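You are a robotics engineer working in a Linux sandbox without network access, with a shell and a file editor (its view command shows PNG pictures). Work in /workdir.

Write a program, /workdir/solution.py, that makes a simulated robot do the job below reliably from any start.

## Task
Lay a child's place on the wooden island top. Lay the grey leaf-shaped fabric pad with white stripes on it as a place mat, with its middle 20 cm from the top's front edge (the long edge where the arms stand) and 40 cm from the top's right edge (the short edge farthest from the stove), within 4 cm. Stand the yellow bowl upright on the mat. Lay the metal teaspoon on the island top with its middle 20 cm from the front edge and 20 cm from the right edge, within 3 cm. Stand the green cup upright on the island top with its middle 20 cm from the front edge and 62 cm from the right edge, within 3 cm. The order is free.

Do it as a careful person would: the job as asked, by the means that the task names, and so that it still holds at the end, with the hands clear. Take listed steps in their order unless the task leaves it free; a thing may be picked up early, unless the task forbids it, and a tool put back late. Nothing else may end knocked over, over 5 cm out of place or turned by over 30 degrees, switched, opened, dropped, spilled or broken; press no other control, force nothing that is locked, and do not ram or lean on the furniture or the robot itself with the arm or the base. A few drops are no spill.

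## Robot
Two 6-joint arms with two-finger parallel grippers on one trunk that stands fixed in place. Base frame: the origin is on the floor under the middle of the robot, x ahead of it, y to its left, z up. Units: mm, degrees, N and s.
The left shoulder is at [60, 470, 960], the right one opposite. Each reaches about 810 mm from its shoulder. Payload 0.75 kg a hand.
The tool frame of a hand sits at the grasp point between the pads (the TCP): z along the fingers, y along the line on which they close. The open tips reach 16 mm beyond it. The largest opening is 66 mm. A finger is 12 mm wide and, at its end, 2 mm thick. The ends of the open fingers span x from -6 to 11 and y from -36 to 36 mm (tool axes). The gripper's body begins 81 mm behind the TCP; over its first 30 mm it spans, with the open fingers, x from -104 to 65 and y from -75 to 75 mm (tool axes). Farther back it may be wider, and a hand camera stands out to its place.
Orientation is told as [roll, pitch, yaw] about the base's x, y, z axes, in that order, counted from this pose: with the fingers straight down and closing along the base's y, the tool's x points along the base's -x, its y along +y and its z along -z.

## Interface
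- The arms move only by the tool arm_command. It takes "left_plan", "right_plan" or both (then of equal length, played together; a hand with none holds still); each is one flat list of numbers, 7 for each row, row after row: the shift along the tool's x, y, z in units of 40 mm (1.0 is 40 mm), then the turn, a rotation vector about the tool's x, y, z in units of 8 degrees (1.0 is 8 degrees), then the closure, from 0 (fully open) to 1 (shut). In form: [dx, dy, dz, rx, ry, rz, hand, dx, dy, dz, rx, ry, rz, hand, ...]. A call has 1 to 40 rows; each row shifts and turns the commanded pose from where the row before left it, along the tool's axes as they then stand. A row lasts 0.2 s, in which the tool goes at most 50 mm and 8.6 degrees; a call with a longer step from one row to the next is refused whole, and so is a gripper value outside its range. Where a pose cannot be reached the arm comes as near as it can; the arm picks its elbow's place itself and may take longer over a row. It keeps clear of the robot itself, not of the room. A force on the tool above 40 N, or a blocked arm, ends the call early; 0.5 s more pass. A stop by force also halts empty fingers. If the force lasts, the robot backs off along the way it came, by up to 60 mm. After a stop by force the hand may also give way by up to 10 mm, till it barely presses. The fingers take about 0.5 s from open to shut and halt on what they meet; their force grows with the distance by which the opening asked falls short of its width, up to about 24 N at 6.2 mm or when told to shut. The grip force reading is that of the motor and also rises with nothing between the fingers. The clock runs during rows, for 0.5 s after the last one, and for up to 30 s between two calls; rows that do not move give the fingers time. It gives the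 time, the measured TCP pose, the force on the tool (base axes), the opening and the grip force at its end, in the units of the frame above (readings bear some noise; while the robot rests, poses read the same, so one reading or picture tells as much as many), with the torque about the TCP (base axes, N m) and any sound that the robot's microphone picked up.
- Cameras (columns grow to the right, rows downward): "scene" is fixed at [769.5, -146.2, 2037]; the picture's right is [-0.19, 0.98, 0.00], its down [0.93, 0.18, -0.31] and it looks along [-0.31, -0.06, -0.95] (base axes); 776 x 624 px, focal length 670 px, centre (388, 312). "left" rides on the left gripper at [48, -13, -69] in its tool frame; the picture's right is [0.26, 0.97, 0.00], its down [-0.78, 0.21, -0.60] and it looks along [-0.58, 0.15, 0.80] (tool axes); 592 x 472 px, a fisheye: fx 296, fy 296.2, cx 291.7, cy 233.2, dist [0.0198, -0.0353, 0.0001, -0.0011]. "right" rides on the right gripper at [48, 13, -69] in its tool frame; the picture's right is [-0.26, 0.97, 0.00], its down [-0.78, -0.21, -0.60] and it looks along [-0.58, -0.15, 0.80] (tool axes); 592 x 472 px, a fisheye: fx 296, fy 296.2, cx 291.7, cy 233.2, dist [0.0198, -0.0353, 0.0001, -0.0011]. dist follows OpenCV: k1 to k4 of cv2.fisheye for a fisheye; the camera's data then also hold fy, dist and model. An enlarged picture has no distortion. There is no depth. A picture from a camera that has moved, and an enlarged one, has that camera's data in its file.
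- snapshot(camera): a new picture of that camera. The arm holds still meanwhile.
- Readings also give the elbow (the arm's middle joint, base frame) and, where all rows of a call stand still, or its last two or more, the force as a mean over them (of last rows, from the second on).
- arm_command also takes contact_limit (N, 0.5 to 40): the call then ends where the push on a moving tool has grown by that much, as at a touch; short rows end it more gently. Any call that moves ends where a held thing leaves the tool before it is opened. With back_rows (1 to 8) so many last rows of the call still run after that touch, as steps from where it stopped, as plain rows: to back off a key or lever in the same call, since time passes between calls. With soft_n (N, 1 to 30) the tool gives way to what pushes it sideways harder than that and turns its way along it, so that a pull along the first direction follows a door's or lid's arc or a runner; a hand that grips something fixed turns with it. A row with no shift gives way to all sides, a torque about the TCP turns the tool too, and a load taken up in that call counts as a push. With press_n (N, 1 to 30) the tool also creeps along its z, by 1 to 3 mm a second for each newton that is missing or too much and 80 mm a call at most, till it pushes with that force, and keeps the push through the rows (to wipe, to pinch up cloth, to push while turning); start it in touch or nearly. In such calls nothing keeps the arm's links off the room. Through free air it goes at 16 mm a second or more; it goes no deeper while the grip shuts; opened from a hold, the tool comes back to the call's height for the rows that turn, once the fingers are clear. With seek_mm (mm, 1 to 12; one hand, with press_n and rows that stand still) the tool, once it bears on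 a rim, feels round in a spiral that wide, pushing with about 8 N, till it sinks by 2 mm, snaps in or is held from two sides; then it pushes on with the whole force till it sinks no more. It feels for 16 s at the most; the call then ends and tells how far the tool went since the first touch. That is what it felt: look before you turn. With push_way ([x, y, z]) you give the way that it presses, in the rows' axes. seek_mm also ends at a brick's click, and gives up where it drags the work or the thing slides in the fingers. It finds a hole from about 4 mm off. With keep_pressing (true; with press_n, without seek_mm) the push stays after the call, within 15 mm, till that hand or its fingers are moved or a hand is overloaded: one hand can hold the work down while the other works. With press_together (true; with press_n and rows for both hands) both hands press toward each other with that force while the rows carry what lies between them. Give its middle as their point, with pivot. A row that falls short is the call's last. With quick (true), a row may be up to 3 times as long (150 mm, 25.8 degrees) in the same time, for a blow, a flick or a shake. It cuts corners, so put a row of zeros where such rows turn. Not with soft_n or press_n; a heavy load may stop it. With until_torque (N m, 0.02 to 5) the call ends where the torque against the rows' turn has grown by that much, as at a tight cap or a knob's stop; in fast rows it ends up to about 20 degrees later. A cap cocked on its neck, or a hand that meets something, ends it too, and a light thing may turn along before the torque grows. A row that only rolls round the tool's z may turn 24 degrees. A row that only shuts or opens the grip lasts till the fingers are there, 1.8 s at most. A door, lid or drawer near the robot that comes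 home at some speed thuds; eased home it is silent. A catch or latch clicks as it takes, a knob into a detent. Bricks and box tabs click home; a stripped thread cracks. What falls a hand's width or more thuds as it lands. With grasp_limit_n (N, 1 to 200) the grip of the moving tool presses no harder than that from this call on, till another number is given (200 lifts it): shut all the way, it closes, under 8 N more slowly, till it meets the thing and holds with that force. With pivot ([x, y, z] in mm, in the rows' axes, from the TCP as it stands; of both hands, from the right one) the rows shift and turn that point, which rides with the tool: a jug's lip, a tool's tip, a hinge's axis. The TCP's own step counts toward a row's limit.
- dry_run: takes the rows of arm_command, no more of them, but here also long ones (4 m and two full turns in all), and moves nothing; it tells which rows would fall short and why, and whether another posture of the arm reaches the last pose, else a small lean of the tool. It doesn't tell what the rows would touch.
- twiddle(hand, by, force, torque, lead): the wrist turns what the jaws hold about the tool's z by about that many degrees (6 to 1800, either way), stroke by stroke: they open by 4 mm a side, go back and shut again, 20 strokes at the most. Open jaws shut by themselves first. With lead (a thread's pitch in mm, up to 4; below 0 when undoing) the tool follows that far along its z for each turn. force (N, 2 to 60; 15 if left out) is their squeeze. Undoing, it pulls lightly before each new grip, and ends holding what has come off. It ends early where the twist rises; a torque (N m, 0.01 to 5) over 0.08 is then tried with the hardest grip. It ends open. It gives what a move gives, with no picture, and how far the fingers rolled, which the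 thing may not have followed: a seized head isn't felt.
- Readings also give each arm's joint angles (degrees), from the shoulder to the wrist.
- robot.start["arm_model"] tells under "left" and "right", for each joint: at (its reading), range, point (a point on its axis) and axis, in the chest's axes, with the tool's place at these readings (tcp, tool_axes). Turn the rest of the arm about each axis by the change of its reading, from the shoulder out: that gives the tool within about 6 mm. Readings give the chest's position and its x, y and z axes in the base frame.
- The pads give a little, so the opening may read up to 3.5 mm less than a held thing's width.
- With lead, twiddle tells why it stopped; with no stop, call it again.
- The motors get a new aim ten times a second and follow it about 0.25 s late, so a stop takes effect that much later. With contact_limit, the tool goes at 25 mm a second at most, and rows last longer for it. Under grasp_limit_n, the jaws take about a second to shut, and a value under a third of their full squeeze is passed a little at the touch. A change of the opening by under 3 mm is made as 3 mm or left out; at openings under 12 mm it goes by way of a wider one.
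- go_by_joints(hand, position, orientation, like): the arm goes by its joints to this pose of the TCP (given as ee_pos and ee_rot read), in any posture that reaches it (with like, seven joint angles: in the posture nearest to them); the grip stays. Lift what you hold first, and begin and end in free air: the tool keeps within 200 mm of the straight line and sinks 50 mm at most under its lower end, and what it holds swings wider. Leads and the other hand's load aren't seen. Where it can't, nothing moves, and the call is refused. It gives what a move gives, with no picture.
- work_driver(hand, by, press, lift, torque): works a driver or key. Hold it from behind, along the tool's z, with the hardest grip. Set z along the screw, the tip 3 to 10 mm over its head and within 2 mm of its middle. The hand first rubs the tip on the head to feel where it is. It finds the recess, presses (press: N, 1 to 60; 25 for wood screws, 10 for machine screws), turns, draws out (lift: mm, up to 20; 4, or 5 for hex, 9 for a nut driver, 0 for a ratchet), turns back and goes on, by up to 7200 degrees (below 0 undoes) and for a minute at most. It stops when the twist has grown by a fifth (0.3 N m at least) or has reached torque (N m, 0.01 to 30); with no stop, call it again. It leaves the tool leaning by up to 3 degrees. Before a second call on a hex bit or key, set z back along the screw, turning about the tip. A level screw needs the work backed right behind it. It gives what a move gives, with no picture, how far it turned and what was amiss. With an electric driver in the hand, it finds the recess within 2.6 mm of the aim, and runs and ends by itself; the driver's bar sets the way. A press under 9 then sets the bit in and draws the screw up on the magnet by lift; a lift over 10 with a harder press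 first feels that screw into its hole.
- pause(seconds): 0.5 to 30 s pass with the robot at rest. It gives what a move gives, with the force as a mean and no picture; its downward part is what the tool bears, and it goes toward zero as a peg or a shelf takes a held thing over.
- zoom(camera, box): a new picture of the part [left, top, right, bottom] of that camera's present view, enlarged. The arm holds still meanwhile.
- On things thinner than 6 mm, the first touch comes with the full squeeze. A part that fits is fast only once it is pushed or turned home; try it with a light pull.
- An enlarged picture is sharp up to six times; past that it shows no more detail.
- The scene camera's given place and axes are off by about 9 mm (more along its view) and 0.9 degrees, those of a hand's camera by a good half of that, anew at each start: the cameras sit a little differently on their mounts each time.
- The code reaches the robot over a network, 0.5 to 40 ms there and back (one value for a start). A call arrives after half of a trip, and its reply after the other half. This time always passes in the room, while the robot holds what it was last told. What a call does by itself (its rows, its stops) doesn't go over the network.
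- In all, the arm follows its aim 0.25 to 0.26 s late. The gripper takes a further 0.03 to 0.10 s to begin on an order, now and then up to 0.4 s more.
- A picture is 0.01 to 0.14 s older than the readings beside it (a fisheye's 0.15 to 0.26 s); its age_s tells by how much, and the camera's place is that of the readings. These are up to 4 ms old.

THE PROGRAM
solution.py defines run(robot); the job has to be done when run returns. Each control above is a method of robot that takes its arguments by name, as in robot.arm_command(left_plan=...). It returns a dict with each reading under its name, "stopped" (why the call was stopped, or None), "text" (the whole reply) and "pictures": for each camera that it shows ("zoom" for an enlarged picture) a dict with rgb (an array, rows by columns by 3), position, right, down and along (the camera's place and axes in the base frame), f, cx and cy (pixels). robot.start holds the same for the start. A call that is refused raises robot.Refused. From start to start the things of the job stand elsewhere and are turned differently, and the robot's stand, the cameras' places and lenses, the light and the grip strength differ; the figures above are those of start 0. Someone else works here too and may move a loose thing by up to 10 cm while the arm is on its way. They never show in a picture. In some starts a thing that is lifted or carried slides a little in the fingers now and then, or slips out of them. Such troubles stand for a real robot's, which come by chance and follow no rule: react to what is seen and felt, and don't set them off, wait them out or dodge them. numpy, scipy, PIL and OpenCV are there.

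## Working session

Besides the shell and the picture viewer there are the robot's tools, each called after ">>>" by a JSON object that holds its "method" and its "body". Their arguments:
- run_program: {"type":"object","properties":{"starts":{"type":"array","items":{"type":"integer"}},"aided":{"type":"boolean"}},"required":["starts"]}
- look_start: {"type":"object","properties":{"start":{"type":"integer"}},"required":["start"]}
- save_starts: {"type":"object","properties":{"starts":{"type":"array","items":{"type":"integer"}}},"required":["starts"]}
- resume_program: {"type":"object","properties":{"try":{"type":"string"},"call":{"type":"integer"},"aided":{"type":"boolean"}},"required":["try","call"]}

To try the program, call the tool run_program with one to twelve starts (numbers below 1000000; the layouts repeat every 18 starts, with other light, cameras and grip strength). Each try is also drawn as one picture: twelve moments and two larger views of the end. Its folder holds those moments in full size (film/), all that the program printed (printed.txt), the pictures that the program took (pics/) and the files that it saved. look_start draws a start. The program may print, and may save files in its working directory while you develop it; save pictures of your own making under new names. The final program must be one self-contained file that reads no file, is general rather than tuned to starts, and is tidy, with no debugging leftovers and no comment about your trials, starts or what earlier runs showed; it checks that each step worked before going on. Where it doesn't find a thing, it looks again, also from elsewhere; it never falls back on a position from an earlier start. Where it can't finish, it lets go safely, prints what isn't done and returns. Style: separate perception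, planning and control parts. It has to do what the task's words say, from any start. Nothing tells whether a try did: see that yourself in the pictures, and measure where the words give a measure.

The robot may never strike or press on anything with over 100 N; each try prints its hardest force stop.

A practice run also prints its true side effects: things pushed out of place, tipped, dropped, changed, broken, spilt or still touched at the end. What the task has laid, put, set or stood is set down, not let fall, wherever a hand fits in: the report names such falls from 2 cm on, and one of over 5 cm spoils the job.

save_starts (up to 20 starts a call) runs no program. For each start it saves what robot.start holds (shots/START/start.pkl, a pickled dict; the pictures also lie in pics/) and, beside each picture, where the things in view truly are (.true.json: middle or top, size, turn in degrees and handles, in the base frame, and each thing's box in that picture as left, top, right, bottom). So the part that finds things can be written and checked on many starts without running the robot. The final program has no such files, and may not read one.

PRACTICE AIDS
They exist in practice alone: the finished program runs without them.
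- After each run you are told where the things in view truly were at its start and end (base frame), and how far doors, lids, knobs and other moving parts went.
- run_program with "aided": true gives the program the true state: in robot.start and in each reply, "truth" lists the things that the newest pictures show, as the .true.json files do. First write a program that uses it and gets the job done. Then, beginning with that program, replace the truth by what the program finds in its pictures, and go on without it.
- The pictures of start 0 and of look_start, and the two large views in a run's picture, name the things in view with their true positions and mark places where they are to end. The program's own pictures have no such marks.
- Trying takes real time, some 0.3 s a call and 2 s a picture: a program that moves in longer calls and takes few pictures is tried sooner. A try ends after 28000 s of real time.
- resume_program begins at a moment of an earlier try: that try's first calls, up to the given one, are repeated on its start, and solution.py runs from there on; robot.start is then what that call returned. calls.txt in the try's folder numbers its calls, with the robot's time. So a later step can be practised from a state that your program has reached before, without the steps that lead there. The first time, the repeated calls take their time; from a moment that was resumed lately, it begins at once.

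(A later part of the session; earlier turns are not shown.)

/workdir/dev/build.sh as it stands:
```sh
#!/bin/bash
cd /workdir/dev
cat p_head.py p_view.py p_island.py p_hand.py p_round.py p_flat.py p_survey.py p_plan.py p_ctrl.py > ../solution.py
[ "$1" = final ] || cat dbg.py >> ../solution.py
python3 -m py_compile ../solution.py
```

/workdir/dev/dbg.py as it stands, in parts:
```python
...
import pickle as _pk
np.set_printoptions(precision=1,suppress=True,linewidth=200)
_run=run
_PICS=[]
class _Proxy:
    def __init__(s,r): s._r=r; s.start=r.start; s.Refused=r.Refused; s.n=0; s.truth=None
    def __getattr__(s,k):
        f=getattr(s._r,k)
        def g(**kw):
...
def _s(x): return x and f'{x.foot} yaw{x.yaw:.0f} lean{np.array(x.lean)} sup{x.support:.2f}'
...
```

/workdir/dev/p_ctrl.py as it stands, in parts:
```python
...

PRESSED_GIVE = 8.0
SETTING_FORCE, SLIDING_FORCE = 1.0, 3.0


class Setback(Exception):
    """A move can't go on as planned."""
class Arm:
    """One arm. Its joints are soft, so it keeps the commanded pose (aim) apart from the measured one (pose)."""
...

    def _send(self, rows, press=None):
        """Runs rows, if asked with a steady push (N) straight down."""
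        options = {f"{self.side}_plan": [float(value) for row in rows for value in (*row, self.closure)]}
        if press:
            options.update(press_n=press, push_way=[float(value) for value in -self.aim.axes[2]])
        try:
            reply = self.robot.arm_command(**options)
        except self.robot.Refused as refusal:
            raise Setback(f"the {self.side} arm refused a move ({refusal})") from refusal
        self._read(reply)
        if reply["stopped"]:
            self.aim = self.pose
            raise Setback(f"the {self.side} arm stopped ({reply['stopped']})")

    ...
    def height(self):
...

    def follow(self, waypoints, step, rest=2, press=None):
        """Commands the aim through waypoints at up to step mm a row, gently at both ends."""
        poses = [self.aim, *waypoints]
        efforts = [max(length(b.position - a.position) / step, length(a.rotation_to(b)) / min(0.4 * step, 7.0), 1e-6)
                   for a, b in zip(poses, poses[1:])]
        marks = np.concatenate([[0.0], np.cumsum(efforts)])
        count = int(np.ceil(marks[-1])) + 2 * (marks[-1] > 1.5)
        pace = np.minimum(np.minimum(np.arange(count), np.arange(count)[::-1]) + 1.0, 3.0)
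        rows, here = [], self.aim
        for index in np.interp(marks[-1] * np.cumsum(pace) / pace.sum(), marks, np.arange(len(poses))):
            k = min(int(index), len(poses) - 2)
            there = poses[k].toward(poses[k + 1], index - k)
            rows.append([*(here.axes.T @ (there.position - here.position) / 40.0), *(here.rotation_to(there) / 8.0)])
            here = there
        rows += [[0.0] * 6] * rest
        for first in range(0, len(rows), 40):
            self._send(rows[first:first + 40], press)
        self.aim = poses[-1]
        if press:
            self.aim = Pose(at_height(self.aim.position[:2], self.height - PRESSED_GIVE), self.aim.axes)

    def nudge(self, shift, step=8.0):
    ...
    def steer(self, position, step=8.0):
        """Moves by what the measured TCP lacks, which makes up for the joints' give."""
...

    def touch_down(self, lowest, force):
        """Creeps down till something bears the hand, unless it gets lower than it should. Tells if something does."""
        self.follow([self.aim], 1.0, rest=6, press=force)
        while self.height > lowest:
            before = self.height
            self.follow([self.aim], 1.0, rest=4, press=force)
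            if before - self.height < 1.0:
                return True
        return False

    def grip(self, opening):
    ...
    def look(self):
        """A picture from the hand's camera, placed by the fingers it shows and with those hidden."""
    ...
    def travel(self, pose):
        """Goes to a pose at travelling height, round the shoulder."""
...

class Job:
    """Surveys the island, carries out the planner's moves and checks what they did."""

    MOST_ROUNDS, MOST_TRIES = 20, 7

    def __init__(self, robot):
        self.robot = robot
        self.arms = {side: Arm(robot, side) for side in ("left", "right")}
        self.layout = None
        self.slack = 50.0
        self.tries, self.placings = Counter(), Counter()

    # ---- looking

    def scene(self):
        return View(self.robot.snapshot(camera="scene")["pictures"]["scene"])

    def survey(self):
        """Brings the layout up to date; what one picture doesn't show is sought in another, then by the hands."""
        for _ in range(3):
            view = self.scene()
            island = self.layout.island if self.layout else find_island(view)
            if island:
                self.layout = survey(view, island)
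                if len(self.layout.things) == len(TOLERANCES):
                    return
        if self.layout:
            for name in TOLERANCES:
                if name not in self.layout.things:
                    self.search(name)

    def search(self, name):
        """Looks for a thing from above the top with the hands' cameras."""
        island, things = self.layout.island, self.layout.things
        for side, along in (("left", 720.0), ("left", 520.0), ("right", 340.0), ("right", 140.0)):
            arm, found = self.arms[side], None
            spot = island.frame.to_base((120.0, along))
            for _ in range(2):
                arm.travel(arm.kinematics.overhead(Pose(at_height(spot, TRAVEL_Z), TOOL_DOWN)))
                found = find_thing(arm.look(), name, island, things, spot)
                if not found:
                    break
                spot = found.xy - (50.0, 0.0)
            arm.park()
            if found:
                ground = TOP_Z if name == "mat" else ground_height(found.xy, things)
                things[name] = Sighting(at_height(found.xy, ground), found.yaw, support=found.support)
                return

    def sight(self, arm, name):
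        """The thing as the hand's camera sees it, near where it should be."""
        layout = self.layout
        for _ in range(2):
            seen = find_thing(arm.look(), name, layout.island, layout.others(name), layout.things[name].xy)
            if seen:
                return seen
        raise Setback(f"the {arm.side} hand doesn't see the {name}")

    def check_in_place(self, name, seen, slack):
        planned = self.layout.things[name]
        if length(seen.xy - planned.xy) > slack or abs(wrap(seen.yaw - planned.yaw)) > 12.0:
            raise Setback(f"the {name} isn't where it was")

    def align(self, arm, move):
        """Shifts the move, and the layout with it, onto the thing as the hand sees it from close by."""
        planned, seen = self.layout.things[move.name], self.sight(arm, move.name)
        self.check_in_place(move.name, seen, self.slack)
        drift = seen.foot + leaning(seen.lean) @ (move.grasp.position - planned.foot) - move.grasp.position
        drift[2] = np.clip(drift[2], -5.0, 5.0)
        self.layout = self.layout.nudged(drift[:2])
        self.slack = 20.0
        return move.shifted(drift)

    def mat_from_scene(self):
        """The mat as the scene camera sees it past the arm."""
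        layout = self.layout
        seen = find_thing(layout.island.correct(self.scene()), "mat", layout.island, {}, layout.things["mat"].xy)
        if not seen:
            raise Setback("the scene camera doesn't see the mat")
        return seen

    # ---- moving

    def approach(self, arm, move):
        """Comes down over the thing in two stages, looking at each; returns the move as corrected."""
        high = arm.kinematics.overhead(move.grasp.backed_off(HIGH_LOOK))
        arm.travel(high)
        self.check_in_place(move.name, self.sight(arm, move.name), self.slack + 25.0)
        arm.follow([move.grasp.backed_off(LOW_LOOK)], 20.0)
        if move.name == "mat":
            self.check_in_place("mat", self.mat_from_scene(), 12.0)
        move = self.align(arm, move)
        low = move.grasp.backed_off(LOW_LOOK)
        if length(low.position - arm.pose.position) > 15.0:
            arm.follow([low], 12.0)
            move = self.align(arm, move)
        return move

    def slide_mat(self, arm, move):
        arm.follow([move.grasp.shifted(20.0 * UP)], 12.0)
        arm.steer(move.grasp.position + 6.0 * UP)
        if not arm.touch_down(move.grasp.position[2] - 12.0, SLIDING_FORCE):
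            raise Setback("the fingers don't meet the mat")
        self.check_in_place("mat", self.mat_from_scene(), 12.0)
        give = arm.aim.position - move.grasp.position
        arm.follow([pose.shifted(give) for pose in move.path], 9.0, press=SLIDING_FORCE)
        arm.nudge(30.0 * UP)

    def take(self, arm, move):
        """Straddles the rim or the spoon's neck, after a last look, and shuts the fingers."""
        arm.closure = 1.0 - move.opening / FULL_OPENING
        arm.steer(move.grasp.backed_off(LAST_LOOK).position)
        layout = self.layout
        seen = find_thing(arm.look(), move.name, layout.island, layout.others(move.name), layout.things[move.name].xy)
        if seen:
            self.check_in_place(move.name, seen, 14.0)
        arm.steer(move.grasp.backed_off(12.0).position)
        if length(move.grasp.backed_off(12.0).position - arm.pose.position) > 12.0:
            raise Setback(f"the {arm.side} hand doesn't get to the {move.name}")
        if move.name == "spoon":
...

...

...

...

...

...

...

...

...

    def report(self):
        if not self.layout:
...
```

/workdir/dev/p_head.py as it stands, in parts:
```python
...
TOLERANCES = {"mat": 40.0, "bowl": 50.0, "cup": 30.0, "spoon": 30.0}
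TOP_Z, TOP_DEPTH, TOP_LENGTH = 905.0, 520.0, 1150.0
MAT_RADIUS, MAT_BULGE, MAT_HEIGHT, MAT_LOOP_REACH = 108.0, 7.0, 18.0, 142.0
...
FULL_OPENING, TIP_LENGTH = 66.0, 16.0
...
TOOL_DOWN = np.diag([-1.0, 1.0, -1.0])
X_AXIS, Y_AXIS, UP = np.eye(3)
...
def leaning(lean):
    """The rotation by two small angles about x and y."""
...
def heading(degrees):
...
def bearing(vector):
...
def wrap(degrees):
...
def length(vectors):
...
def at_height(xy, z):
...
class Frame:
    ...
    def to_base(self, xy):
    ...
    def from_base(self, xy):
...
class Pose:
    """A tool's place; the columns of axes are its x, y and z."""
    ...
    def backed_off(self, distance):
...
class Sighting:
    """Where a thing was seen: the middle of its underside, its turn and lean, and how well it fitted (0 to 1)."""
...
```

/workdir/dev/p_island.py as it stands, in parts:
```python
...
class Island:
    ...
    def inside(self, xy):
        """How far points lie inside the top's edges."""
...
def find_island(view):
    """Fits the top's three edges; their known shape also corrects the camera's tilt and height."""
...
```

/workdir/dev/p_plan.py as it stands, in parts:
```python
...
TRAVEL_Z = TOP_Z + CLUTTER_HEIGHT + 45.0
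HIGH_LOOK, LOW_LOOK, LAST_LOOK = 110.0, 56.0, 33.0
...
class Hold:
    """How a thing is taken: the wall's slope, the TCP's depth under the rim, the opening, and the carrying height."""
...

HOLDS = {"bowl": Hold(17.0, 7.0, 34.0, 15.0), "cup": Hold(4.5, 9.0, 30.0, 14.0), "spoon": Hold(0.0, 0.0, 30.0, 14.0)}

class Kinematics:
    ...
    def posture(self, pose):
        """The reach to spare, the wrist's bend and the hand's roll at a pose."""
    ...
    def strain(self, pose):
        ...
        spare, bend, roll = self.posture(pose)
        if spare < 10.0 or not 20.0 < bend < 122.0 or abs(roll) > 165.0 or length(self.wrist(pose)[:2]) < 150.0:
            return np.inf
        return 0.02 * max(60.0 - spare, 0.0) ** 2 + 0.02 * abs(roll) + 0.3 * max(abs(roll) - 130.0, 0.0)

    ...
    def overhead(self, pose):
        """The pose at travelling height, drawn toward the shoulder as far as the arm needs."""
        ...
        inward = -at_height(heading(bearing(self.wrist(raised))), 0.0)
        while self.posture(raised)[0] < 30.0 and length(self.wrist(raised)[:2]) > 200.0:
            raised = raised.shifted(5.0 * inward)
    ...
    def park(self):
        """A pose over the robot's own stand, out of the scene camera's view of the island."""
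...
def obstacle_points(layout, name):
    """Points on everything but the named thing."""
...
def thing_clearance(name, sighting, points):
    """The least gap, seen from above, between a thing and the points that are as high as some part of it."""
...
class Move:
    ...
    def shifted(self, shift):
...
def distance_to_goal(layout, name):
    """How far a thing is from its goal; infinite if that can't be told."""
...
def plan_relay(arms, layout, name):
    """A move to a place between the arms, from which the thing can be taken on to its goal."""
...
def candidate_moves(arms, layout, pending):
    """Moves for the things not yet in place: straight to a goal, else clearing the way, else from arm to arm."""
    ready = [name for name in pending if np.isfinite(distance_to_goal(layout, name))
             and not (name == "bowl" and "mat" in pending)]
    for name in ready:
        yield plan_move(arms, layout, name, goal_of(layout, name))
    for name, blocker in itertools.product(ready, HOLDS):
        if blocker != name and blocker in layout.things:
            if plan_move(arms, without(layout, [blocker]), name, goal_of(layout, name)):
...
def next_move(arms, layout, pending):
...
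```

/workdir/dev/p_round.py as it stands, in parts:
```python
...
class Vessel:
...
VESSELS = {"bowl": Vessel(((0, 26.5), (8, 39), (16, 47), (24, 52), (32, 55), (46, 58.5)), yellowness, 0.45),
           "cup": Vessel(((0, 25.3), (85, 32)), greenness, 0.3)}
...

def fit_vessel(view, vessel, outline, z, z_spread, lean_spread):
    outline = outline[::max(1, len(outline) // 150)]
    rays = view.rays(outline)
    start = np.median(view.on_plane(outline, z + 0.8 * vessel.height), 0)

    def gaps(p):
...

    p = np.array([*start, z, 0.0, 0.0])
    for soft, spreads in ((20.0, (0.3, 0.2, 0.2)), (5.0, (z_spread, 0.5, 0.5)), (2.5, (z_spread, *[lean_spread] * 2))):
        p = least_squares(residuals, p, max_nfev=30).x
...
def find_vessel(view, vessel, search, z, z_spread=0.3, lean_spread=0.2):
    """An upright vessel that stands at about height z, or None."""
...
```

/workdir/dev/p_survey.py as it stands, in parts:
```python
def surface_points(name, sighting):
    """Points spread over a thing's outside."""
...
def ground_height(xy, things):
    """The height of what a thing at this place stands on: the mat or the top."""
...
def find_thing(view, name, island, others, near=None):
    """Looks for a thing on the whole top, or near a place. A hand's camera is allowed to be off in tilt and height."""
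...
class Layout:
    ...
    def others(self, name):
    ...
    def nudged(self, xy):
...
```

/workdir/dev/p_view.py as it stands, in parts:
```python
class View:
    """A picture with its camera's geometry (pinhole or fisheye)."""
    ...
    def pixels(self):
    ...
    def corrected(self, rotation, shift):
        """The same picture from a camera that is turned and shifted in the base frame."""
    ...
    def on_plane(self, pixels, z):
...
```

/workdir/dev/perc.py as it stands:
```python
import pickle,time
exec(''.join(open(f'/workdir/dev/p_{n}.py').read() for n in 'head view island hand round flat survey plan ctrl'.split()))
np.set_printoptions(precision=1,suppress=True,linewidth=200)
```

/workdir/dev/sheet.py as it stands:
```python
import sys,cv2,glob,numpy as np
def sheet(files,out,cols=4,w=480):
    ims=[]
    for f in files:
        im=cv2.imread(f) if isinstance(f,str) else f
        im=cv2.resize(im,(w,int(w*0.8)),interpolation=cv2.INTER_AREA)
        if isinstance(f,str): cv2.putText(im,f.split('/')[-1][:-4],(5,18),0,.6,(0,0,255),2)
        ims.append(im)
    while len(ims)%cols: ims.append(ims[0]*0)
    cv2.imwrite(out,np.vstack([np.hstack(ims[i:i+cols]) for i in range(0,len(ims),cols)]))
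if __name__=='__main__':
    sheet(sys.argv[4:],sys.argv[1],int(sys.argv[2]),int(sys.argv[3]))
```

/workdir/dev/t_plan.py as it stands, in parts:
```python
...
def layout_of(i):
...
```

```bash
cd /workdir/dev; cat t_plan.py; python3 - <<'E'
import re
def sub(f,a,b,n=1):
    s=open(f).read(); assert a in s,(f,a); open(f,'w').write(s.replace(a,b) if n==0 else s.replace(a,b,n))
sub('p_round.py','''def fit_vessel(view, vessel, outline, z, z_spread, lean_spread):
    outline = outline[::max(1, len(outline) // 150)]
    rays = view.rays(outline)
    start = np.median(view.on_plane(outline, z + 0.8 * vessel.height), 0)
''','''def fit_vessel(view, vessel, outline, z, z_spread, lean_spread):
    outline = outline[::max(1, len(outline) // 150)]
    rays = view.rays(outline)
''')
sub('p_round.py','''    p = np.array([*start, z, 0.0, 0.0])
''','''    middle = np.median(view.on_plane(outline, z + 0.5 * vessel.height), 0)
    starts = (np.array([*(middle + shift), z, 0.0, 0.0]) for shift in itertools.product(np.arange(-45.0, 46.0, 15.0), repeat=2))
    p = min(starts, key=lambda start: np.minimum(np.abs(gaps(start)), 20.0).sum())
''')
sub('p_plan.py','spare < 10.0','spare < 30.0')
sub('p_plan.py','0.02 * max(60.0 - spare, 0.0) ** 2','0.02 * max(70.0 - spare, 0.0) ** 2')
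sub('p_plan.py','self.posture(raised)[0] < 30.0','self.posture(raised)[0] < 45.0')
sub('p_plan.py','"cup": Hold(4.5, 9.0, 30.0, 14.0), "spoon": Hold(0.0, 0.0, 30.0, 14.0)','"cup": Hold(4.5, 9.0, 30.0, 16.0), "spoon": Hold(0.0, 0.0, 30.0, 16.0)')

s=open('p_ctrl.py').read()
a=s.index('class Job:')
s=s[:a]+'''class Job:
    """Surveys the island, carries out the planner's moves and checks what they did."""

    MOST_ROUNDS, MOST_TRIES = 24, 8

    def __init__(self, robot):
        self.robot = robot
        self.arms = {side: Arm(robot, side) for side in ("left", "right")}
        self.layout = None
        self.doubt = None
        self.tries, self.placings, self.in_place = Counter(), Counter(), set()

    # ---- looking

    def survey(self):
        """Brings the layout up to date; what one picture doesn't show is sought in another, then by the hands."""
        for _ in range(3):
            view = View(self.robot.snapshot(camera="scene")["pictures"]["scene"])
            island = self.layout.island if self.layout else find_island(view)
            if island:
                self.layout = survey(view, island)
                if len(self.layout.things) == len(TOLERANCES):
                    break
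        if self.layout:
            for name in TOLERANCES:
                if name not in self.layout.things:
                    self.search(name)
            self.settle_doubt()

    def settle_doubt(self):
        """If a hand saw a thing elsewhere and yet it hasn't moved, the scene camera's places are off by that much."""
        if self.doubt:
            (name, planned, drift), self.doubt = self.doubt, None
            if name in self.layout.things and length(self.layout.things[name].xy - planned.xy) < 6.0 and length(drift) < 60.0:
                self.layout = self.layout.nudged(drift)

    def search(self, name):
        """Looks for a thing from above the top with the hands' cameras."""
        island, things = self.layout.island, self.layout.things
        for side, along in (("left", 720.0), ("left", 520.0), ("right", 340.0), ("right", 140.0)):
            arm, found = self.arms[side], None
            spot = island.frame.to_base((120.0, along))
            for _ in range(2):
                arm.travel(arm.kinematics.overhead(Pose(at_height(spot, TRAVEL_Z), TOOL_DOWN)))
                found = find_thing(arm.look(), name, island, things, spot)
                if not found:
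                    break
                spot = found.xy - (50.0, 0.0)
            arm.park()
            if found:
                ground = TOP_Z if name == "mat" else ground_height(found.xy, things)
                things[name] = Sighting(at_height(found.xy, ground), found.yaw, support=found.support)
                return

    def sight(self, arm, name, slack):
        """The thing as the hand's camera sees it, or None; it has to be within slack of where it is thought to be."""
        layout, planned = self.layout, self.layout.things[name]
        seen = find_thing(arm.look(), name, layout.island, layout.others(name), planned.xy)
        if seen and (length(seen.xy - planned.xy) > slack or abs(wrap(seen.yaw - planned.yaw)) > 12.0):
            self.doubt = name, planned, seen.xy - planned.xy
            raise Setback(f"the {name} isn't where it was")
        return seen

    def align(self, arm, move):
        """Shifts the move, and the layout with it, onto the thing as the hand sees it from close by."""
        seen = self.sight(arm, move.name, 22.0) or self.sight(arm, move.name, 22.0)
        if not seen:
            raise Setback(f"the {arm.side} hand doesn't see the {move.name}")
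        hold = move.grasp.position - self.layout.things[move.name].foot
        drift = seen.foot + leaning(seen.lean) @ hold - move.grasp.position
        drift[2] = np.clip(drift[2], -5.0, 5.0)
        self.layout = self.layout.nudged(drift[:2])
        return move.shifted(drift)

    def droop(self, arm, name, foot_in_hand):
        """Makes sure that the thing is in the fingers; tells how far its lowest point has slid down in them."""
        if not arm.holds:
            raise Setback(f"the {name} has slipped out")
        if name not in VESSELS:
            return 0.0
        view, foot = arm.look(), arm.pose.position + arm.pose.axes @ foot_in_hand
        near = length(view.on_plane(view.pixels(), TOP_Z) - foot[:2]) < 300.0
        seen = find_vessel(view, VESSELS[name], near, foot[2], 12.0, 8.0)
        _log("HELD", name, foot, _s(seen), arm.opening)
        if not seen:
            return 0.0
        lowest = seen.foot[2] - VESSELS[name].profile[0][1] * np.radians(length(seen.lean))
        return float(np.clip(foot[2] - lowest, 0.0, 20.0))

    # ---- moving

    def approach(self, arm, move):
        """Comes down over the thing in stages, looking at each; returns the move as corrected."""
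        arm.travel(arm.kinematics.overhead(move.grasp.backed_off(HIGH_LOOK)))
        self.sight(arm, move.name, 32.0)
        arm.follow([move.grasp.backed_off(LOW_LOOK)], 20.0)
        move = self.align(arm, move)
        arm.closure = 1.0 - move.opening / FULL_OPENING
        arm.steer(move.grasp.backed_off(LAST_LOOK).position)
        self.sight(arm, move.name, 14.0)
        return move

    def slide_mat(self, arm, move):
        arm.steer(move.grasp.position + 8.0 * UP)
        if not arm.touch_down(move.grasp.position[2] - 12.0):
            raise Setback("the fingers don't meet the mat")
        give = arm.aim.position - move.grasp.position
        arm.follow([pose.shifted(give) for pose in move.path], 9.0, press=True)
        arm.nudge(30.0 * UP)

    def take(self, arm, move):
        """Straddles the rim or the spoon's neck and shuts the fingers."""
        near = move.grasp.backed_off(14.0).position
        arm.steer(near)
        if length(near - arm.pose.position) > 12.0:
            raise Setback(f"the {arm.side} hand doesn't get to the {move.name}")
        if move.name == "spoon":
            arm.steer(move.grasp.position + 6.0 * UP)
            if not arm.touch_down(move.grasp.position[2] - 12.0):
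                raise Setback("the fingers don't meet the top")
            arm.nudge(4.0 * UP)
        else:
            arm.steer(move.grasp.position)
        arm.grip(0.0)
        if not arm.holds:
            raise Setback(f"the fingers missed the {move.name}")

    def transport(self, arm, move):
        """Lifts the thing and brings it just over its goal in short legs, keeping watch on its height."""
        taken = arm.pose.position - move.grasp.position
        foot_in_hand = arm.pose.axes.T @ (self.layout.things[move.name].foot - arm.pose.position)
        path = [pose.shifted(taken) for pose in move.path]
        level, give = path[0].position[2], 4.0
        arm.nudge((level + give - arm.aim.position[2]) * UP, 6.0)
        droop = self.droop(arm, move.name, foot_in_hand)
        for first in range(1, len(path), 3):
            arm.follow([pose.shifted((give + droop) * UP) for pose in path[first:first + 3]], 10.0, rest=1)
            give = np.clip(give + 0.7 * (level + droop - arm.height), -6.0, 16.0)
            droop = self.droop(arm, move.name, foot_in_hand)
        above = move.release.position + taken + (6.0 + droop) * UP
        arm.steer(at_height(above[:2], min(above[2], arm.height - 3.0)), 6.0)

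    def let_go(self, arm, move):
        """Sets down whatever is held, where it is, and opens the fingers."""
        try:
            if arm.holds:
                arm.touch_down(min(move.grasp.position[2], move.release.position[2]) - MAT_HEIGHT - 12.0)
                arm.nudge(3.0 * UP)
        finally:
            arm.grip(move.opening)

    def carry(self, arm, move):
        try:
            self.take(arm, move)
            self.transport(arm, move)
        finally:
            self.let_go(arm, move)

    def execute(self, move):
        arm = self.arms[move.side]
        self.tries[move.name] += 1
        try:
            move = self.approach(arm, move)
            if move.name == "mat":
                self.slide_mat(arm, move)
            else:
                self.carry(arm, move)
            self.placings[move.name] += 1
        except Setback as setback:
            print(f"Starting over with the {move.name}: {setback}.")
        arm.park()

    # ---- the job as a whole

    def pending(self):
        """The things still to be moved. One that was in place, or has been put right twice, may lie a little farther off."""
        def near_enough(name):
            share = 0.65 if name in self.in_place or self.placings[name] >= 2 else 0.5
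            return distance_to_goal(self.layout, name) < share * TOLERANCES[name]

        self.in_place = set(filter(near_enough, TOLERANCES))
        return [name for name in TOLERANCES if name not in self.in_place]

    def run(self):
        for arm in self.arms.values():
            arm.park()
        self.survey()
        kinematics = [arm.kinematics for arm in self.arms.values()]
        for _ in range(self.MOST_ROUNDS if self.layout else 0):
            move = next_move(kinematics, self.layout, [name for name in self.pending() if self.tries[name] < self.MOST_TRIES])
            if not move:
                break
            self.execute(move)
            self.survey()

'''+s[s.index('    def report(self):'):]
s=s.replace('''PRESSED_GIVE = 8.0
SETTING_FORCE, SLIDING_FORCE = 1.0, 3.0
''','''PRESS_FORCE, PRESSED_GIVE = 3.0, 10.0
''')
s=s.replace('def _send(self, rows, press=None):','def _send(self, rows, press=False):').replace('with a steady push (N) straight down','with a light, steady push straight down').replace('press_n=press,','press_n=PRESS_FORCE,').replace('rest=2, press=None','rest=2, press=False').replace('def touch_down(self, lowest, force)','def touch_down(self, lowest)').replace('press=force','press=True')
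open('p_ctrl.py','w').write(s)

s=open('dbg.py').read()
s=s.replace('print(','_log(').replace("_run=run\n","""_run=run
_LOG=open('log.txt','w')
def _log(*a): _print(*a,file=_LOG,flush=True)
_print=print
def print(*a): _log(*a); _print(*a)
""")
open('dbg.py','w').write(s)
E
./build.sh; sed -i 's/^np.set_printoptions/_log=print\nnp.set_printoptions/' perc.py; cat t_survey.py | head -40
```

```text
exec(open('perc.py').read())
from view import load
TN={'mat':'pot holder','bowl':'toddler bowl','cup':'toddler cup','spoon':'teaspoon'}
def layout_of(i):
    s,T=load(i);c=np.array(T['island top']['top'][:2])-(260,400)
    cl=CL[5]-(300,-440)+c
    th={n:Sighting(at_height(np.array(T[TN[n]]['centre'][:2])-((13,0) if n=='mat' else 0),TOP_Z),90. if n=='spoon' else 0.) for n in TN}
    return [Kinematics(s,h) for h in('left','right')],Layout(Island(Frame(c),np.eye(3),np.zeros(3)),th,cl[cl[:,0]>c[0]+60])
CL=pickle.load(open('clutter.pkl','rb'))
def simulate(arms,L,verbose=True):
    out=[]
    for k in range(9):
        pend=[n for n in TOLERANCES if distance_to_goal(L,n)>.5*TOLERANCES[n]]
        if not pend: return True,out
        t=time.time();m=next_move(arms,L,pend)
        if not m: return False,out+['STUCK '+str(pend)]
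        th=L.things[m.name];R=m.release.axes@m.grasp.axes.T;a=[a for a in arms if a.side==m.side][0]
        pts=standing_up(obstacle_points(L,m.name),TOP_Z+MAT_HEIGHT)
        out.append(f"{m.name}/{m.side[0]} sp{a.posture(m.grasp)[0]:.0f},{a.posture(m.release)[0]:.0f} tilt{np.degrees(np.arccos(-m.grasp.axes[2,2])):.0f} sw{bearing(R[:,0]):.0f} cl{hand_clearance(m.grasp,m.opening,pts):.0f},{hand_clearance(m.release,m.opening,pts):.0f} {time.time()-t:.0f}s")
        L.things[m.name]=Sighting(m.release.position+R@(th.foot-m.grasp.position),th.yaw+(bearing(R[:,0]) if m.name=='spoon' else 0))
    return False,out
if __name__=='__main__':
    s,_=load(0);k=Kinematics(s,'left');P=Pose(np.array(s['left_ee_pos']),Rotation.from_euler('xyz',s['left_ee_rot'],degrees=True).as_matrix()@TOOL_DOWN);print(k.posture(P),k.park(),k._fold(*k._unfold(P)).position)
    for i in range(18): print(i,*simulate(*layout_of(i))[1],sep=' | ')
exec(open('perc.py').read())
from view import load
from sheet import sheet
TN={'mat':'pot holder','bowl':'toddler bowl','cup':'toddler cup','spoon':'teaspoon'};E={n:[] for n in TN};ims=[];LAY={}
for i in range(58):
    s,T=load(i); v=View(s['pictures']['scene']); c=np.array(T['island top']['top'][:2])-(260,400)
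    isl=find_island(v);L=survey(v,isl)
    LAY[i]=L.clutter-isl.frame.origin+c
    for n in TN:
        if n not in L.things: print(i,n,'none');continue
        f=L.things[n];e=isl.frame.from_base(f.xy)-(np.array(T[TN[n]]['centre'][:2])-c)+((13,0) if n=='mat' else 0);E[n].append([*e,f.support*100])
        if np.abs(e).max()>6: print(i,n,e,round(f.support,2))
    if i in(0,5,11,24,28,37,45,46):
        im=s['pictures']['scene']['rgb'][...,::-1].copy()
        for q in isl.correct(v).project(at_height(L.clutter,TOP_Z)): cv2.circle(im,tuple(q.astype(int)),2,(255,0,0),-1)
        ims.append(im)
for n in E: e=np.array(E[n]);print(n,np.median(e,0),e.std(0),e[:,2].min())
sheet(ims,'../tmp/s.png',4,440);pickle.dump(LAY,open('clutter.pkl','wb'))
```

```bash
cd /workdir/dev; nproc; cat > t_plan2.py <<'E'
import sys; from t_plan import *
from multiprocessing import Pool
def one(seed):
    rng=np.random.default_rng(seed); arms,L=layout_of(seed%18); who=['mat','bowl','cup','spoon','bowl','cup'][seed//18%6]; out=[]; done=False; tt=0
    for k in range(10):
        pend=[n for n in TOLERANCES if distance_to_goal(L,n)>.5*TOLERANCES[n]]
        if not pend: return seed,True,out,tt
        t=time.process_time();m=next_move(arms,L,pend);tt=max(tt,time.process_time()-t)
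        if not m: return seed,False,out+['STUCK '+str(pend)+str({n:L.island.frame.from_base(s.xy).round() for n,s in L.things.items()})],tt
        th=L.things[m.name]
        if m.name==who and not done:
            done=True
            for _ in range(50):
                new=replace(th,foot=th.foot+at_height(rng.uniform(50,100)*heading(rng.uniform(0,360)),0.),yaw=th.yaw+(rng.uniform(-20,20) if who=='spoon' else 0))
                pts=obstacle_points(L,who)
                if thing_clearance(who,new,pts)>3 and L.island.inside(surface_points(who,new)[:,:2]).min()>0 and (who=='mat' or length(new.xy-L.things['mat'].xy)>MAT_RADIUS): L.things[who]=new; out.append(f'*{who}{L.island.frame.from_base(new.xy).round()}'); break
            continue
        R=m.release.axes@m.grasp.axes.T
        out.append(f"{m.name}/{m.side[0]}")
        L.things[m.name]=Sighting(m.release.position+R@(th.foot-m.grasp.position),th.yaw+(bearing(R[:,0]) if m.name=='spoon' else 0))
    return seed,False,out,tt
if __name__=='__main__':
    R=Pool().map(one,range(int(sys.argv[1])),1)
    for s,ok,out,tt in R:
        if not ok: print(s%18,*out)
    print(Counter((ok,len(out)) for s,ok,out,tt in R),'slowest',max(r[3] for r in R))
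E
export OMP_NUM_THREADS=1; time python3 t_survey.py | tail -12; python3 t_plan.py | cut -c1-260; time python3 t_plan2.py 324
```

```text
2
16 spoon [-4.2 23.1] 0.61
20 spoon [-67.5  15.4] 0.41
39 spoon [-28.7 544.6] 0.29
51 spoon [-68.7 494.4] 0.39
mat [ 0.3 -0.2 83.3] [1.6 2.1 5.5] 72.5
bowl [ -0.4   1.2 100. ] [0.6 1.1 9.8] 35.7565011820331
cup [ -1.8   2.2 100. ] [1.  1.3 8.2] 62.5
spoon [-0.   1.3 71.2] [12.9 94.5 10.2] 29.05707359313965
(np.float64(11.940371938935641), np.float64(114.33091045561399), np.float64(-61.83508238333361)) Pose(position=array([ 140.2,  222.6, 1120. ]), axes=array([[-0.3,  1. ,  0. ],
       [ 1. ,  0.3,  0. ],
       [ 0. ,  0. , -1. ]])) [ 287.4   43.1 1100.7]
0 | mat/r sp132,71 tilt20 sw0 cl100,85 0s | bowl/r sp57,114 tilt31 sw-0 cl84,100 0s | cup/l sp251,100 tilt26 sw0 cl64,75 0s | spoon/r sp219,104 tilt0 sw-90 cl47,61 0s
1 | mat/r sp147,76 tilt30 sw0 cl100,72 0s | bowl/l sp194,43 tilt31 sw-15 cl38,100 0s | cup/l sp83,84 tilt14 sw-45 cl50,78 0s | spoon/r sp224,84 tilt0 sw-90 cl64,61 0s
2 | mat/r sp174,106 tilt20 sw0 cl100,90 0s | spoon/r sp270,147 tilt0 sw-90 cl100,100 2s | bowl/l sp112,89 tilt17 sw0 cl46,46 3s | cup/l sp249,84 tilt5 sw0 cl50,37 1s | bowl/l sp122,158 tilt17 sw30 cl22,84 4s | bowl/r sp75,132 tilt31 sw-0 cl58,100 0s
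3 | mat/r sp151,72 tilt20 sw0 cl100,100 0s | bowl/l sp305,73 tilt31 sw15 cl44,100 0s | cup/l sp111,97 tilt5 sw0 cl49,87 0s | spoon/r sp315,125 tilt0 sw-90 cl100,61 0s
4 | mat/r sp161,73 tilt30 sw-0 cl100,83 0s | bowl/l sp229,79 tilt17 sw-45 cl34,100 0s | cup/l sp225,95 tilt5 sw0 cl58,63 0s | spoon/r sp200,100 tilt0 sw-90 cl43,61 0s
5 | mat/r sp148,76 tilt30 sw0 cl100,96 0s | bowl/l sp235,43 tilt31 sw-45 cl41,100 0s | cup/l sp211,84 tilt14 sw0 cl39,78 0s | spoon/r sp227,84 tilt0 sw-90 cl73,61 0s
6 | mat/r sp150,72 tilt20 sw0 cl100,74 0s | bowl/l sp225,73 tilt31 sw-45 cl39,100 0s | cup/l sp162,97 tilt5 sw-0 cl31,87 0s | spoon/r sp284,126 tilt0 sw-90 cl100,61 0s
7 | mat/r sp148,76 tilt30 sw0 cl100,82 0s | bowl/l sp247,43 tilt31 sw-15 cl39,100 0s | cup/l sp163,84 tilt14 sw0 cl33,78 0s | spoon/r sp220,84 tilt0 sw-90 cl68,61 0s
8 | mat/r sp161,73 tilt30 sw0 cl100,87 0s | bowl/l sp209,79 tilt17 sw-60 cl46,100 0s | cup/l sp221,94 tilt5 sw0 cl56,63 0s | spoon/r sp270,99 tilt0 sw-90 cl100,61 0s
9 | mat/r sp151,72 tilt20 sw0 cl100,63 0s | bowl/l sp190,73 tilt31 sw-45 cl38,100 0s | cup/l sp178,97 tilt5 sw-45 cl38,87 0s | spoon/r sp234,125 tilt0 sw-90 cl45,61 0s
10 | mat/r sp160,73 tilt30 sw0 cl100,87 0s | bowl/l sp243,79 tilt17 sw-45 cl39,100 0s | cup/l sp249,105 tilt5 sw0 cl67,79 0s | spoon/r sp251,100 tilt0 sw-90 cl100,61 0s
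11 | mat/r sp173,106 tilt20 sw0 cl100,95 0s | bowl/r sp75,153 tilt31 sw-0 cl100,100 0s | cup/l sp127,88 tilt14 sw-30 cl35,78 0s | spoon/r sp317,147 tilt0 sw-90 cl100,61 0s
12 | mat/r sp151,72 tilt20 sw0 cl100,76 0s | bowl/l sp231,73 tilt31 sw-45 cl33,100 0s | cup/l sp201,105 tilt5 sw-0 cl35,91 0s | spoon/r sp222,125 tilt0 sw-90 cl34,61 0s
13 | mat/r sp131,71 tilt20 sw0 cl100,73 0s | spoon/r sp235,104 tilt0 sw-90 cl100,100 0s | bowl/l sp99,86 tilt17 sw0 cl37,75 2s | bowl/r sp76,92 tilt31 sw-0 cl100,100 0s | cup/l sp257,100 tilt26 sw0 cl76,75 0s
14 | mat/r sp147,76 tilt30 sw0 cl100,100 0s | bowl/l sp246,43 tilt31 sw15 cl44,84 0s | cup/l sp80,91 tilt14 sw0 cl46,88 0s | spoon/r sp206,84 tilt0 sw-90 cl48,61 0s
15 | mat/r sp150,72 tilt20 sw0 cl100,81 0s | bowl/l sp178,73 tilt31 sw-75 cl43,100 0s | cup/l sp242,97 tilt5 sw0 cl54,87 0s | spoon/r sp268,126 tilt0 sw-90 cl100,61 0s
16 | mat/r sp161,73 tilt30 sw0 cl100,80 0s | bowl/l sp241,79 tilt17 sw-30 cl38,100 0s | cup/l sp178,95 tilt5 sw-0 cl41,63 0s | spoon/r sp228,100 tilt0 sw-90 cl65,61 0s
17 | mat/r sp151,72 tilt20 sw0 cl100,83 0s | bowl/l sp212,73 tilt31 sw-60 cl43,100 0s | cup/l sp207,97 tilt5 sw-30 cl37,87 0s | spoon/r sp196,125 tilt0 sw-90 cl33,61 0s
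Counter({(True, 5): 285, (True, 6): 23, (True, 7): 16}) slowest 3.851628562000002
real	1m38.530s
user	1m36.910s
sys	0m1.965s

real	4m8.280s
user	8m12.157s
sys	0m0.226s
```

```bash
cd /workdir/dev; python3 - <<'E'
s=open('p_plan.py').read()
a='''    for name in ready:
        if name in HOLDS:
            yield plan_relay(arms, layout, name)
'''
s=s.replace(a,'')
s=s.replace("    for name, blocker in itertools.product(ready, HOLDS):",a+"    for name, blocker in itertools.product(ready, HOLDS):")
s=s.replace("straight to a goal, else clearing the way, else from arm to arm","straight to a goal, else from arm to arm, else clearing the way")
open('p_plan.py','w').write(s)
E
./build.sh
```

```text
(no output)
```

>>> {"method": "run_program", "body": {"starts": [2,4,5,6,7,8], "aided": true}}

```text
start 2: the program ran to its end; ended at 227 s after 144 calls; force stops 0; side effects: none; picture: runs/009_start2/film.png
truly, at the start (base frame, mm): pot holder middle [490.0, -250.0, 914.0], turned 90.0 degrees; island top top [510.0, -90.0, 905.0], turned 90.0 degrees; toddler bowl middle [464.0, 144.0, 928.0], turned -66.0 degrees; teaspoon middle [332.0, -355.0, 912.0], turned 90.0 degrees; toddler cup middle [296.0, 247.0, 948.0], turned 140.0 degrees; baby bottle middle [442.0, 415.0, 980.0], turned -30.0 degrees; toddler cup middle [680.0, -40.0, 948.0], turned 90.0 degrees
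truly, at the end (base frame, mm): pot holder middle [466.0, -94.0, 914.0], turned 89.0 degrees; toddler bowl middle [458.0, -88.0, 945.0], turned -70.0 degrees; teaspoon middle [445.0, -284.0, 912.0], turned 1.0 degrees; toddler cup middle [462.0, 133.0, 948.0], turned 146.0 degrees; baby bottle middle [442.0, 415.0, 980.0], turned -30.0 degrees; baby bottle middle [440.0, 510.0, 1000.0], turned -150.0 degrees
Starting over with the spoon: the spoon isn't where it was.
Done: the mat is 5 mm from its goal.
Done: the bowl is 10 mm from its goal.
Done: the cup is 11 mm from its goal.
Done: the spoon is 8 mm from its goal.

start 4: the program ran to its end; ended at 617 s after 402 calls; force stops 0; side effects: none; picture: runs/009_start4/film.png
truly, at the start (base frame, mm): pot holder middle [490.0, -150.0, 914.0], turned 90.0 degrees; island top top [510.0, 10.0, 905.0], turned 90.0 degrees; toddler bowl middle [383.0, 211.0, 928.0], turned -161.0 degrees; teaspoon middle [287.0, -175.0, 912.0], turned 90.0 degrees; toddler cup middle [345.0, 342.0, 948.0], turned 106.0 degrees; baby bottle middle [442.0, 515.0, 980.0], turned -30.0 degrees; toddler cup middle [680.0, 60.0, 948.0], turned 90.0 degrees
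truly, at the end (base frame, mm): pot holder middle [466.0, 7.0, 914.0], turned 88.0 degrees; island top top [510.0, 10.0, 905.0], turned 90.0 degrees; toddler bowl middle [402.0, 207.0, 928.0], turned -172.0 degrees; teaspoon middle [440.0, -178.0, 912.0], turned 17.0 degrees; toddler cup middle [345.0, 342.0, 948.0], turned 106.0 degrees; baby bottle middle [442.0, 515.0, 980.0], turned -30.0 degrees
Starting over with the bowl: the fingers missed the bowl.
Starting over with the bowl: the fingers missed the bowl.
Starting over with the bowl: the fingers missed the bowl.
Starting over with the bowl: the fingers missed the bowl.
Starting over with the bowl: the fingers missed the bowl.
Starting over with the bowl: the fingers missed the bowl.
Starting over with the bowl: the fingers missed the bowl.
Starting over with the bowl: the fingers missed the bowl.
Starting over with the spoon: the spoon has slipped out.
Starting over with the bowl: the fingers missed the bowl.
Starting over with the bowl: the fingers missed the bowl.
Starting over with the bowl: the fingers missed the bowl.
Starting over with the bowl: the fingers missed the bowl.
Starting over with the bowl: the fingers missed the bowl.
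Starting over with the bowl: the fingers missed the bowl.
Starting over with the bowl: the fingers missed the bowl.
Starting over with the bowl: the fingers missed the bowl.
Starting over with the bowl: the fingers missed the bowl.
Starting over with the bowl: the fingers missed the bowl.
Starting over with the bowl: the fingers missed the bowl.
Starting over with the bowl: the fingers missed the bowl.
Starting over with the bowl: the fingers missed the bowl.
Done: the mat is 10 mm from its goal.
Not done: the bowl is 210 mm from its goal.
Not done: the cup is 153 mm from its goal.
Done: the spoon is 13 mm from its goal.

start 5: the program ran to its end; ended at 209 s after 137 calls; force stops 0; side effects: none; picture: runs/009_start5/film.png
truly, at the start (base frame, mm): pot holder middle [540.0, -200.0, 914.0], turned 90.0 degrees; island top top [560.0, -40.0, 905.0], turned 90.0 degrees; toddler bowl middle [378.0, 164.0, 928.0], turned 96.0 degrees; teaspoon middle [341.0, -272.0, 912.0], turned 90.0 degrees; toddler cup middle [403.0, 292.0, 948.0], turned 59.0 degrees; baby bottle middle [492.0, 465.0, 980.0], turned -30.0 degrees
truly, at the end (base frame, mm): pot holder middle [518.0, -45.0, 914.0], turned 89.0 degrees; island top top [560.0, -40.0, 905.0], turned 90.0 degrees; toddler bowl middle [506.0, -42.0, 946.0], turned 87.0 degrees; teaspoon middle [501.0, -238.0, 912.0], turned 2.0 degrees; toddler cup middle [514.0, 181.0, 948.0], turned 60.0 degrees; baby bottle middle [492.0, 465.0, 980.0], turned -30.0 degrees
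Done: the mat is 10 mm from its goal.
Done: the bowl is 7 mm from its goal.
Done: the cup is 14 mm from its goal.
Done: the spoon is 1 mm from its goal.

start 6: the program ran to its end; ended at 230 s after 143 calls; force stops 0; side effects: none; picture: runs/009_start6/film.png
truly, at the start (base frame, mm): pot holder middle [491.0, -199.0, 914.0], turned 90.0 degrees; island top top [510.0, -40.0, 905.0], turned 90.0 degrees; toddler bowl middle [403.0, 168.0, 928.0], turned -1.0 degrees; teaspoon middle [324.0, -379.0, 912.0], turned 90.0 degrees; toddler cup middle [433.0, 281.0, 948.0], turned -16.0 degrees; toddler cup middle [680.0, 10.0, 948.0], turned 90.0 degrees; baby bottle middle [442.0, 465.0, 980.0], turned -30.0 degrees
truly, at the end (base frame, mm): pot holder middle [467.0, -46.0, 915.0], turned 89.0 degrees; island top top [510.0, -40.0, 905.0], turned 90.0 degrees; toddler bowl middle [439.0, -58.0, 944.0], turned -71.0 degrees; teaspoon middle [451.0, -244.0, 912.0], turned -1.0 degrees; toddler cup middle [455.0, 176.0, 948.0], turned -45.0 degrees; baby bottle middle [442.0, 465.0, 980.0], turned -30.0 degrees
Starting over with the spoon: the spoon isn't where it was.
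Done: the mat is 7 mm from its goal.
Done: the bowl is 21 mm from its goal.
Done: the cup is 2 mm from its goal.
Done: the spoon is 3 mm from its goal.

start 7: the program ran to its end; ended at 200 s after 122 calls; force stops 0; side effects: none; picture: runs/009_start7/film.png
truly, at the start (base frame, mm): pot holder middle [540.0, -200.0, 914.0], turned 90.0 degrees; island top top [560.0, -40.0, 905.0], turned 90.0 degrees; toddler bowl middle [390.0, 150.0, 928.0], turned 90.0 degrees; teaspoon middle [348.0, -270.0, 912.0], turned 90.0 degrees; toddler cup middle [454.0, 269.0, 948.0], turned -163.0 degrees; baby bottle middle [492.0, 465.0, 980.0], turned -30.0 degrees
truly, at the end (base frame, mm): pot holder middle [517.0, -43.0, 914.0], turned 89.0 degrees; island top top [560.0, -40.0, 905.0], turned 90.0 degrees; toddler bowl middle [503.0, -44.0, 946.0], turned 95.0 degrees; teaspoon middle [510.0, -245.0, 912.0], turned -1.0 degrees; toddler cup middle [509.0, 178.0, 948.0], turned 177.0 degrees
Starting over with the mat: the mat isn't where it was.
Starting over with the bowl: the bowl isn't where it was.
Done: the mat is 4 mm from its goal.
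Done: the bowl is 3 mm from its goal.
Done: the cup is 8 mm from its goal.
Done: the spoon is 12 mm from its goal.

start 8: the program ran to its end; ended at 168 s after 106 calls; force stops 0; side effects: none; picture: runs/009_start8/film.png
truly, at the start (base frame, mm): pot holder middle [490.0, -150.0, 914.0], turned 90.0 degrees; island top top [510.0, 10.0, 905.0], turned 90.0 degrees; toddler bowl middle [386.0, 217.0, 928.0], turned 170.0 degrees; teaspoon middle [313.0, -318.0, 912.0], turned 90.0 degrees; toddler cup middle [351.0, 343.0, 948.0], turned 52.0 degrees
truly, at the end (base frame, mm): pot holder middle [466.0, 9.0, 914.0], turned 89.0 degrees; island top top [510.0, 10.0, 905.0], turned 90.0 degrees; toddler bowl middle [462.0, 6.0, 945.0], turned 118.0 degrees; teaspoon middle [445.0, -188.0, 912.0], turned 2.0 degrees; toddler cup middle [446.0, 229.0, 948.0], turned 64.0 degrees
Done: the mat is 4 mm from its goal.
Done: the bowl is 14 mm from its goal.
Done: the cup is 5 mm from its goal.
Done: the spoon is 4 mm from its goal.
```

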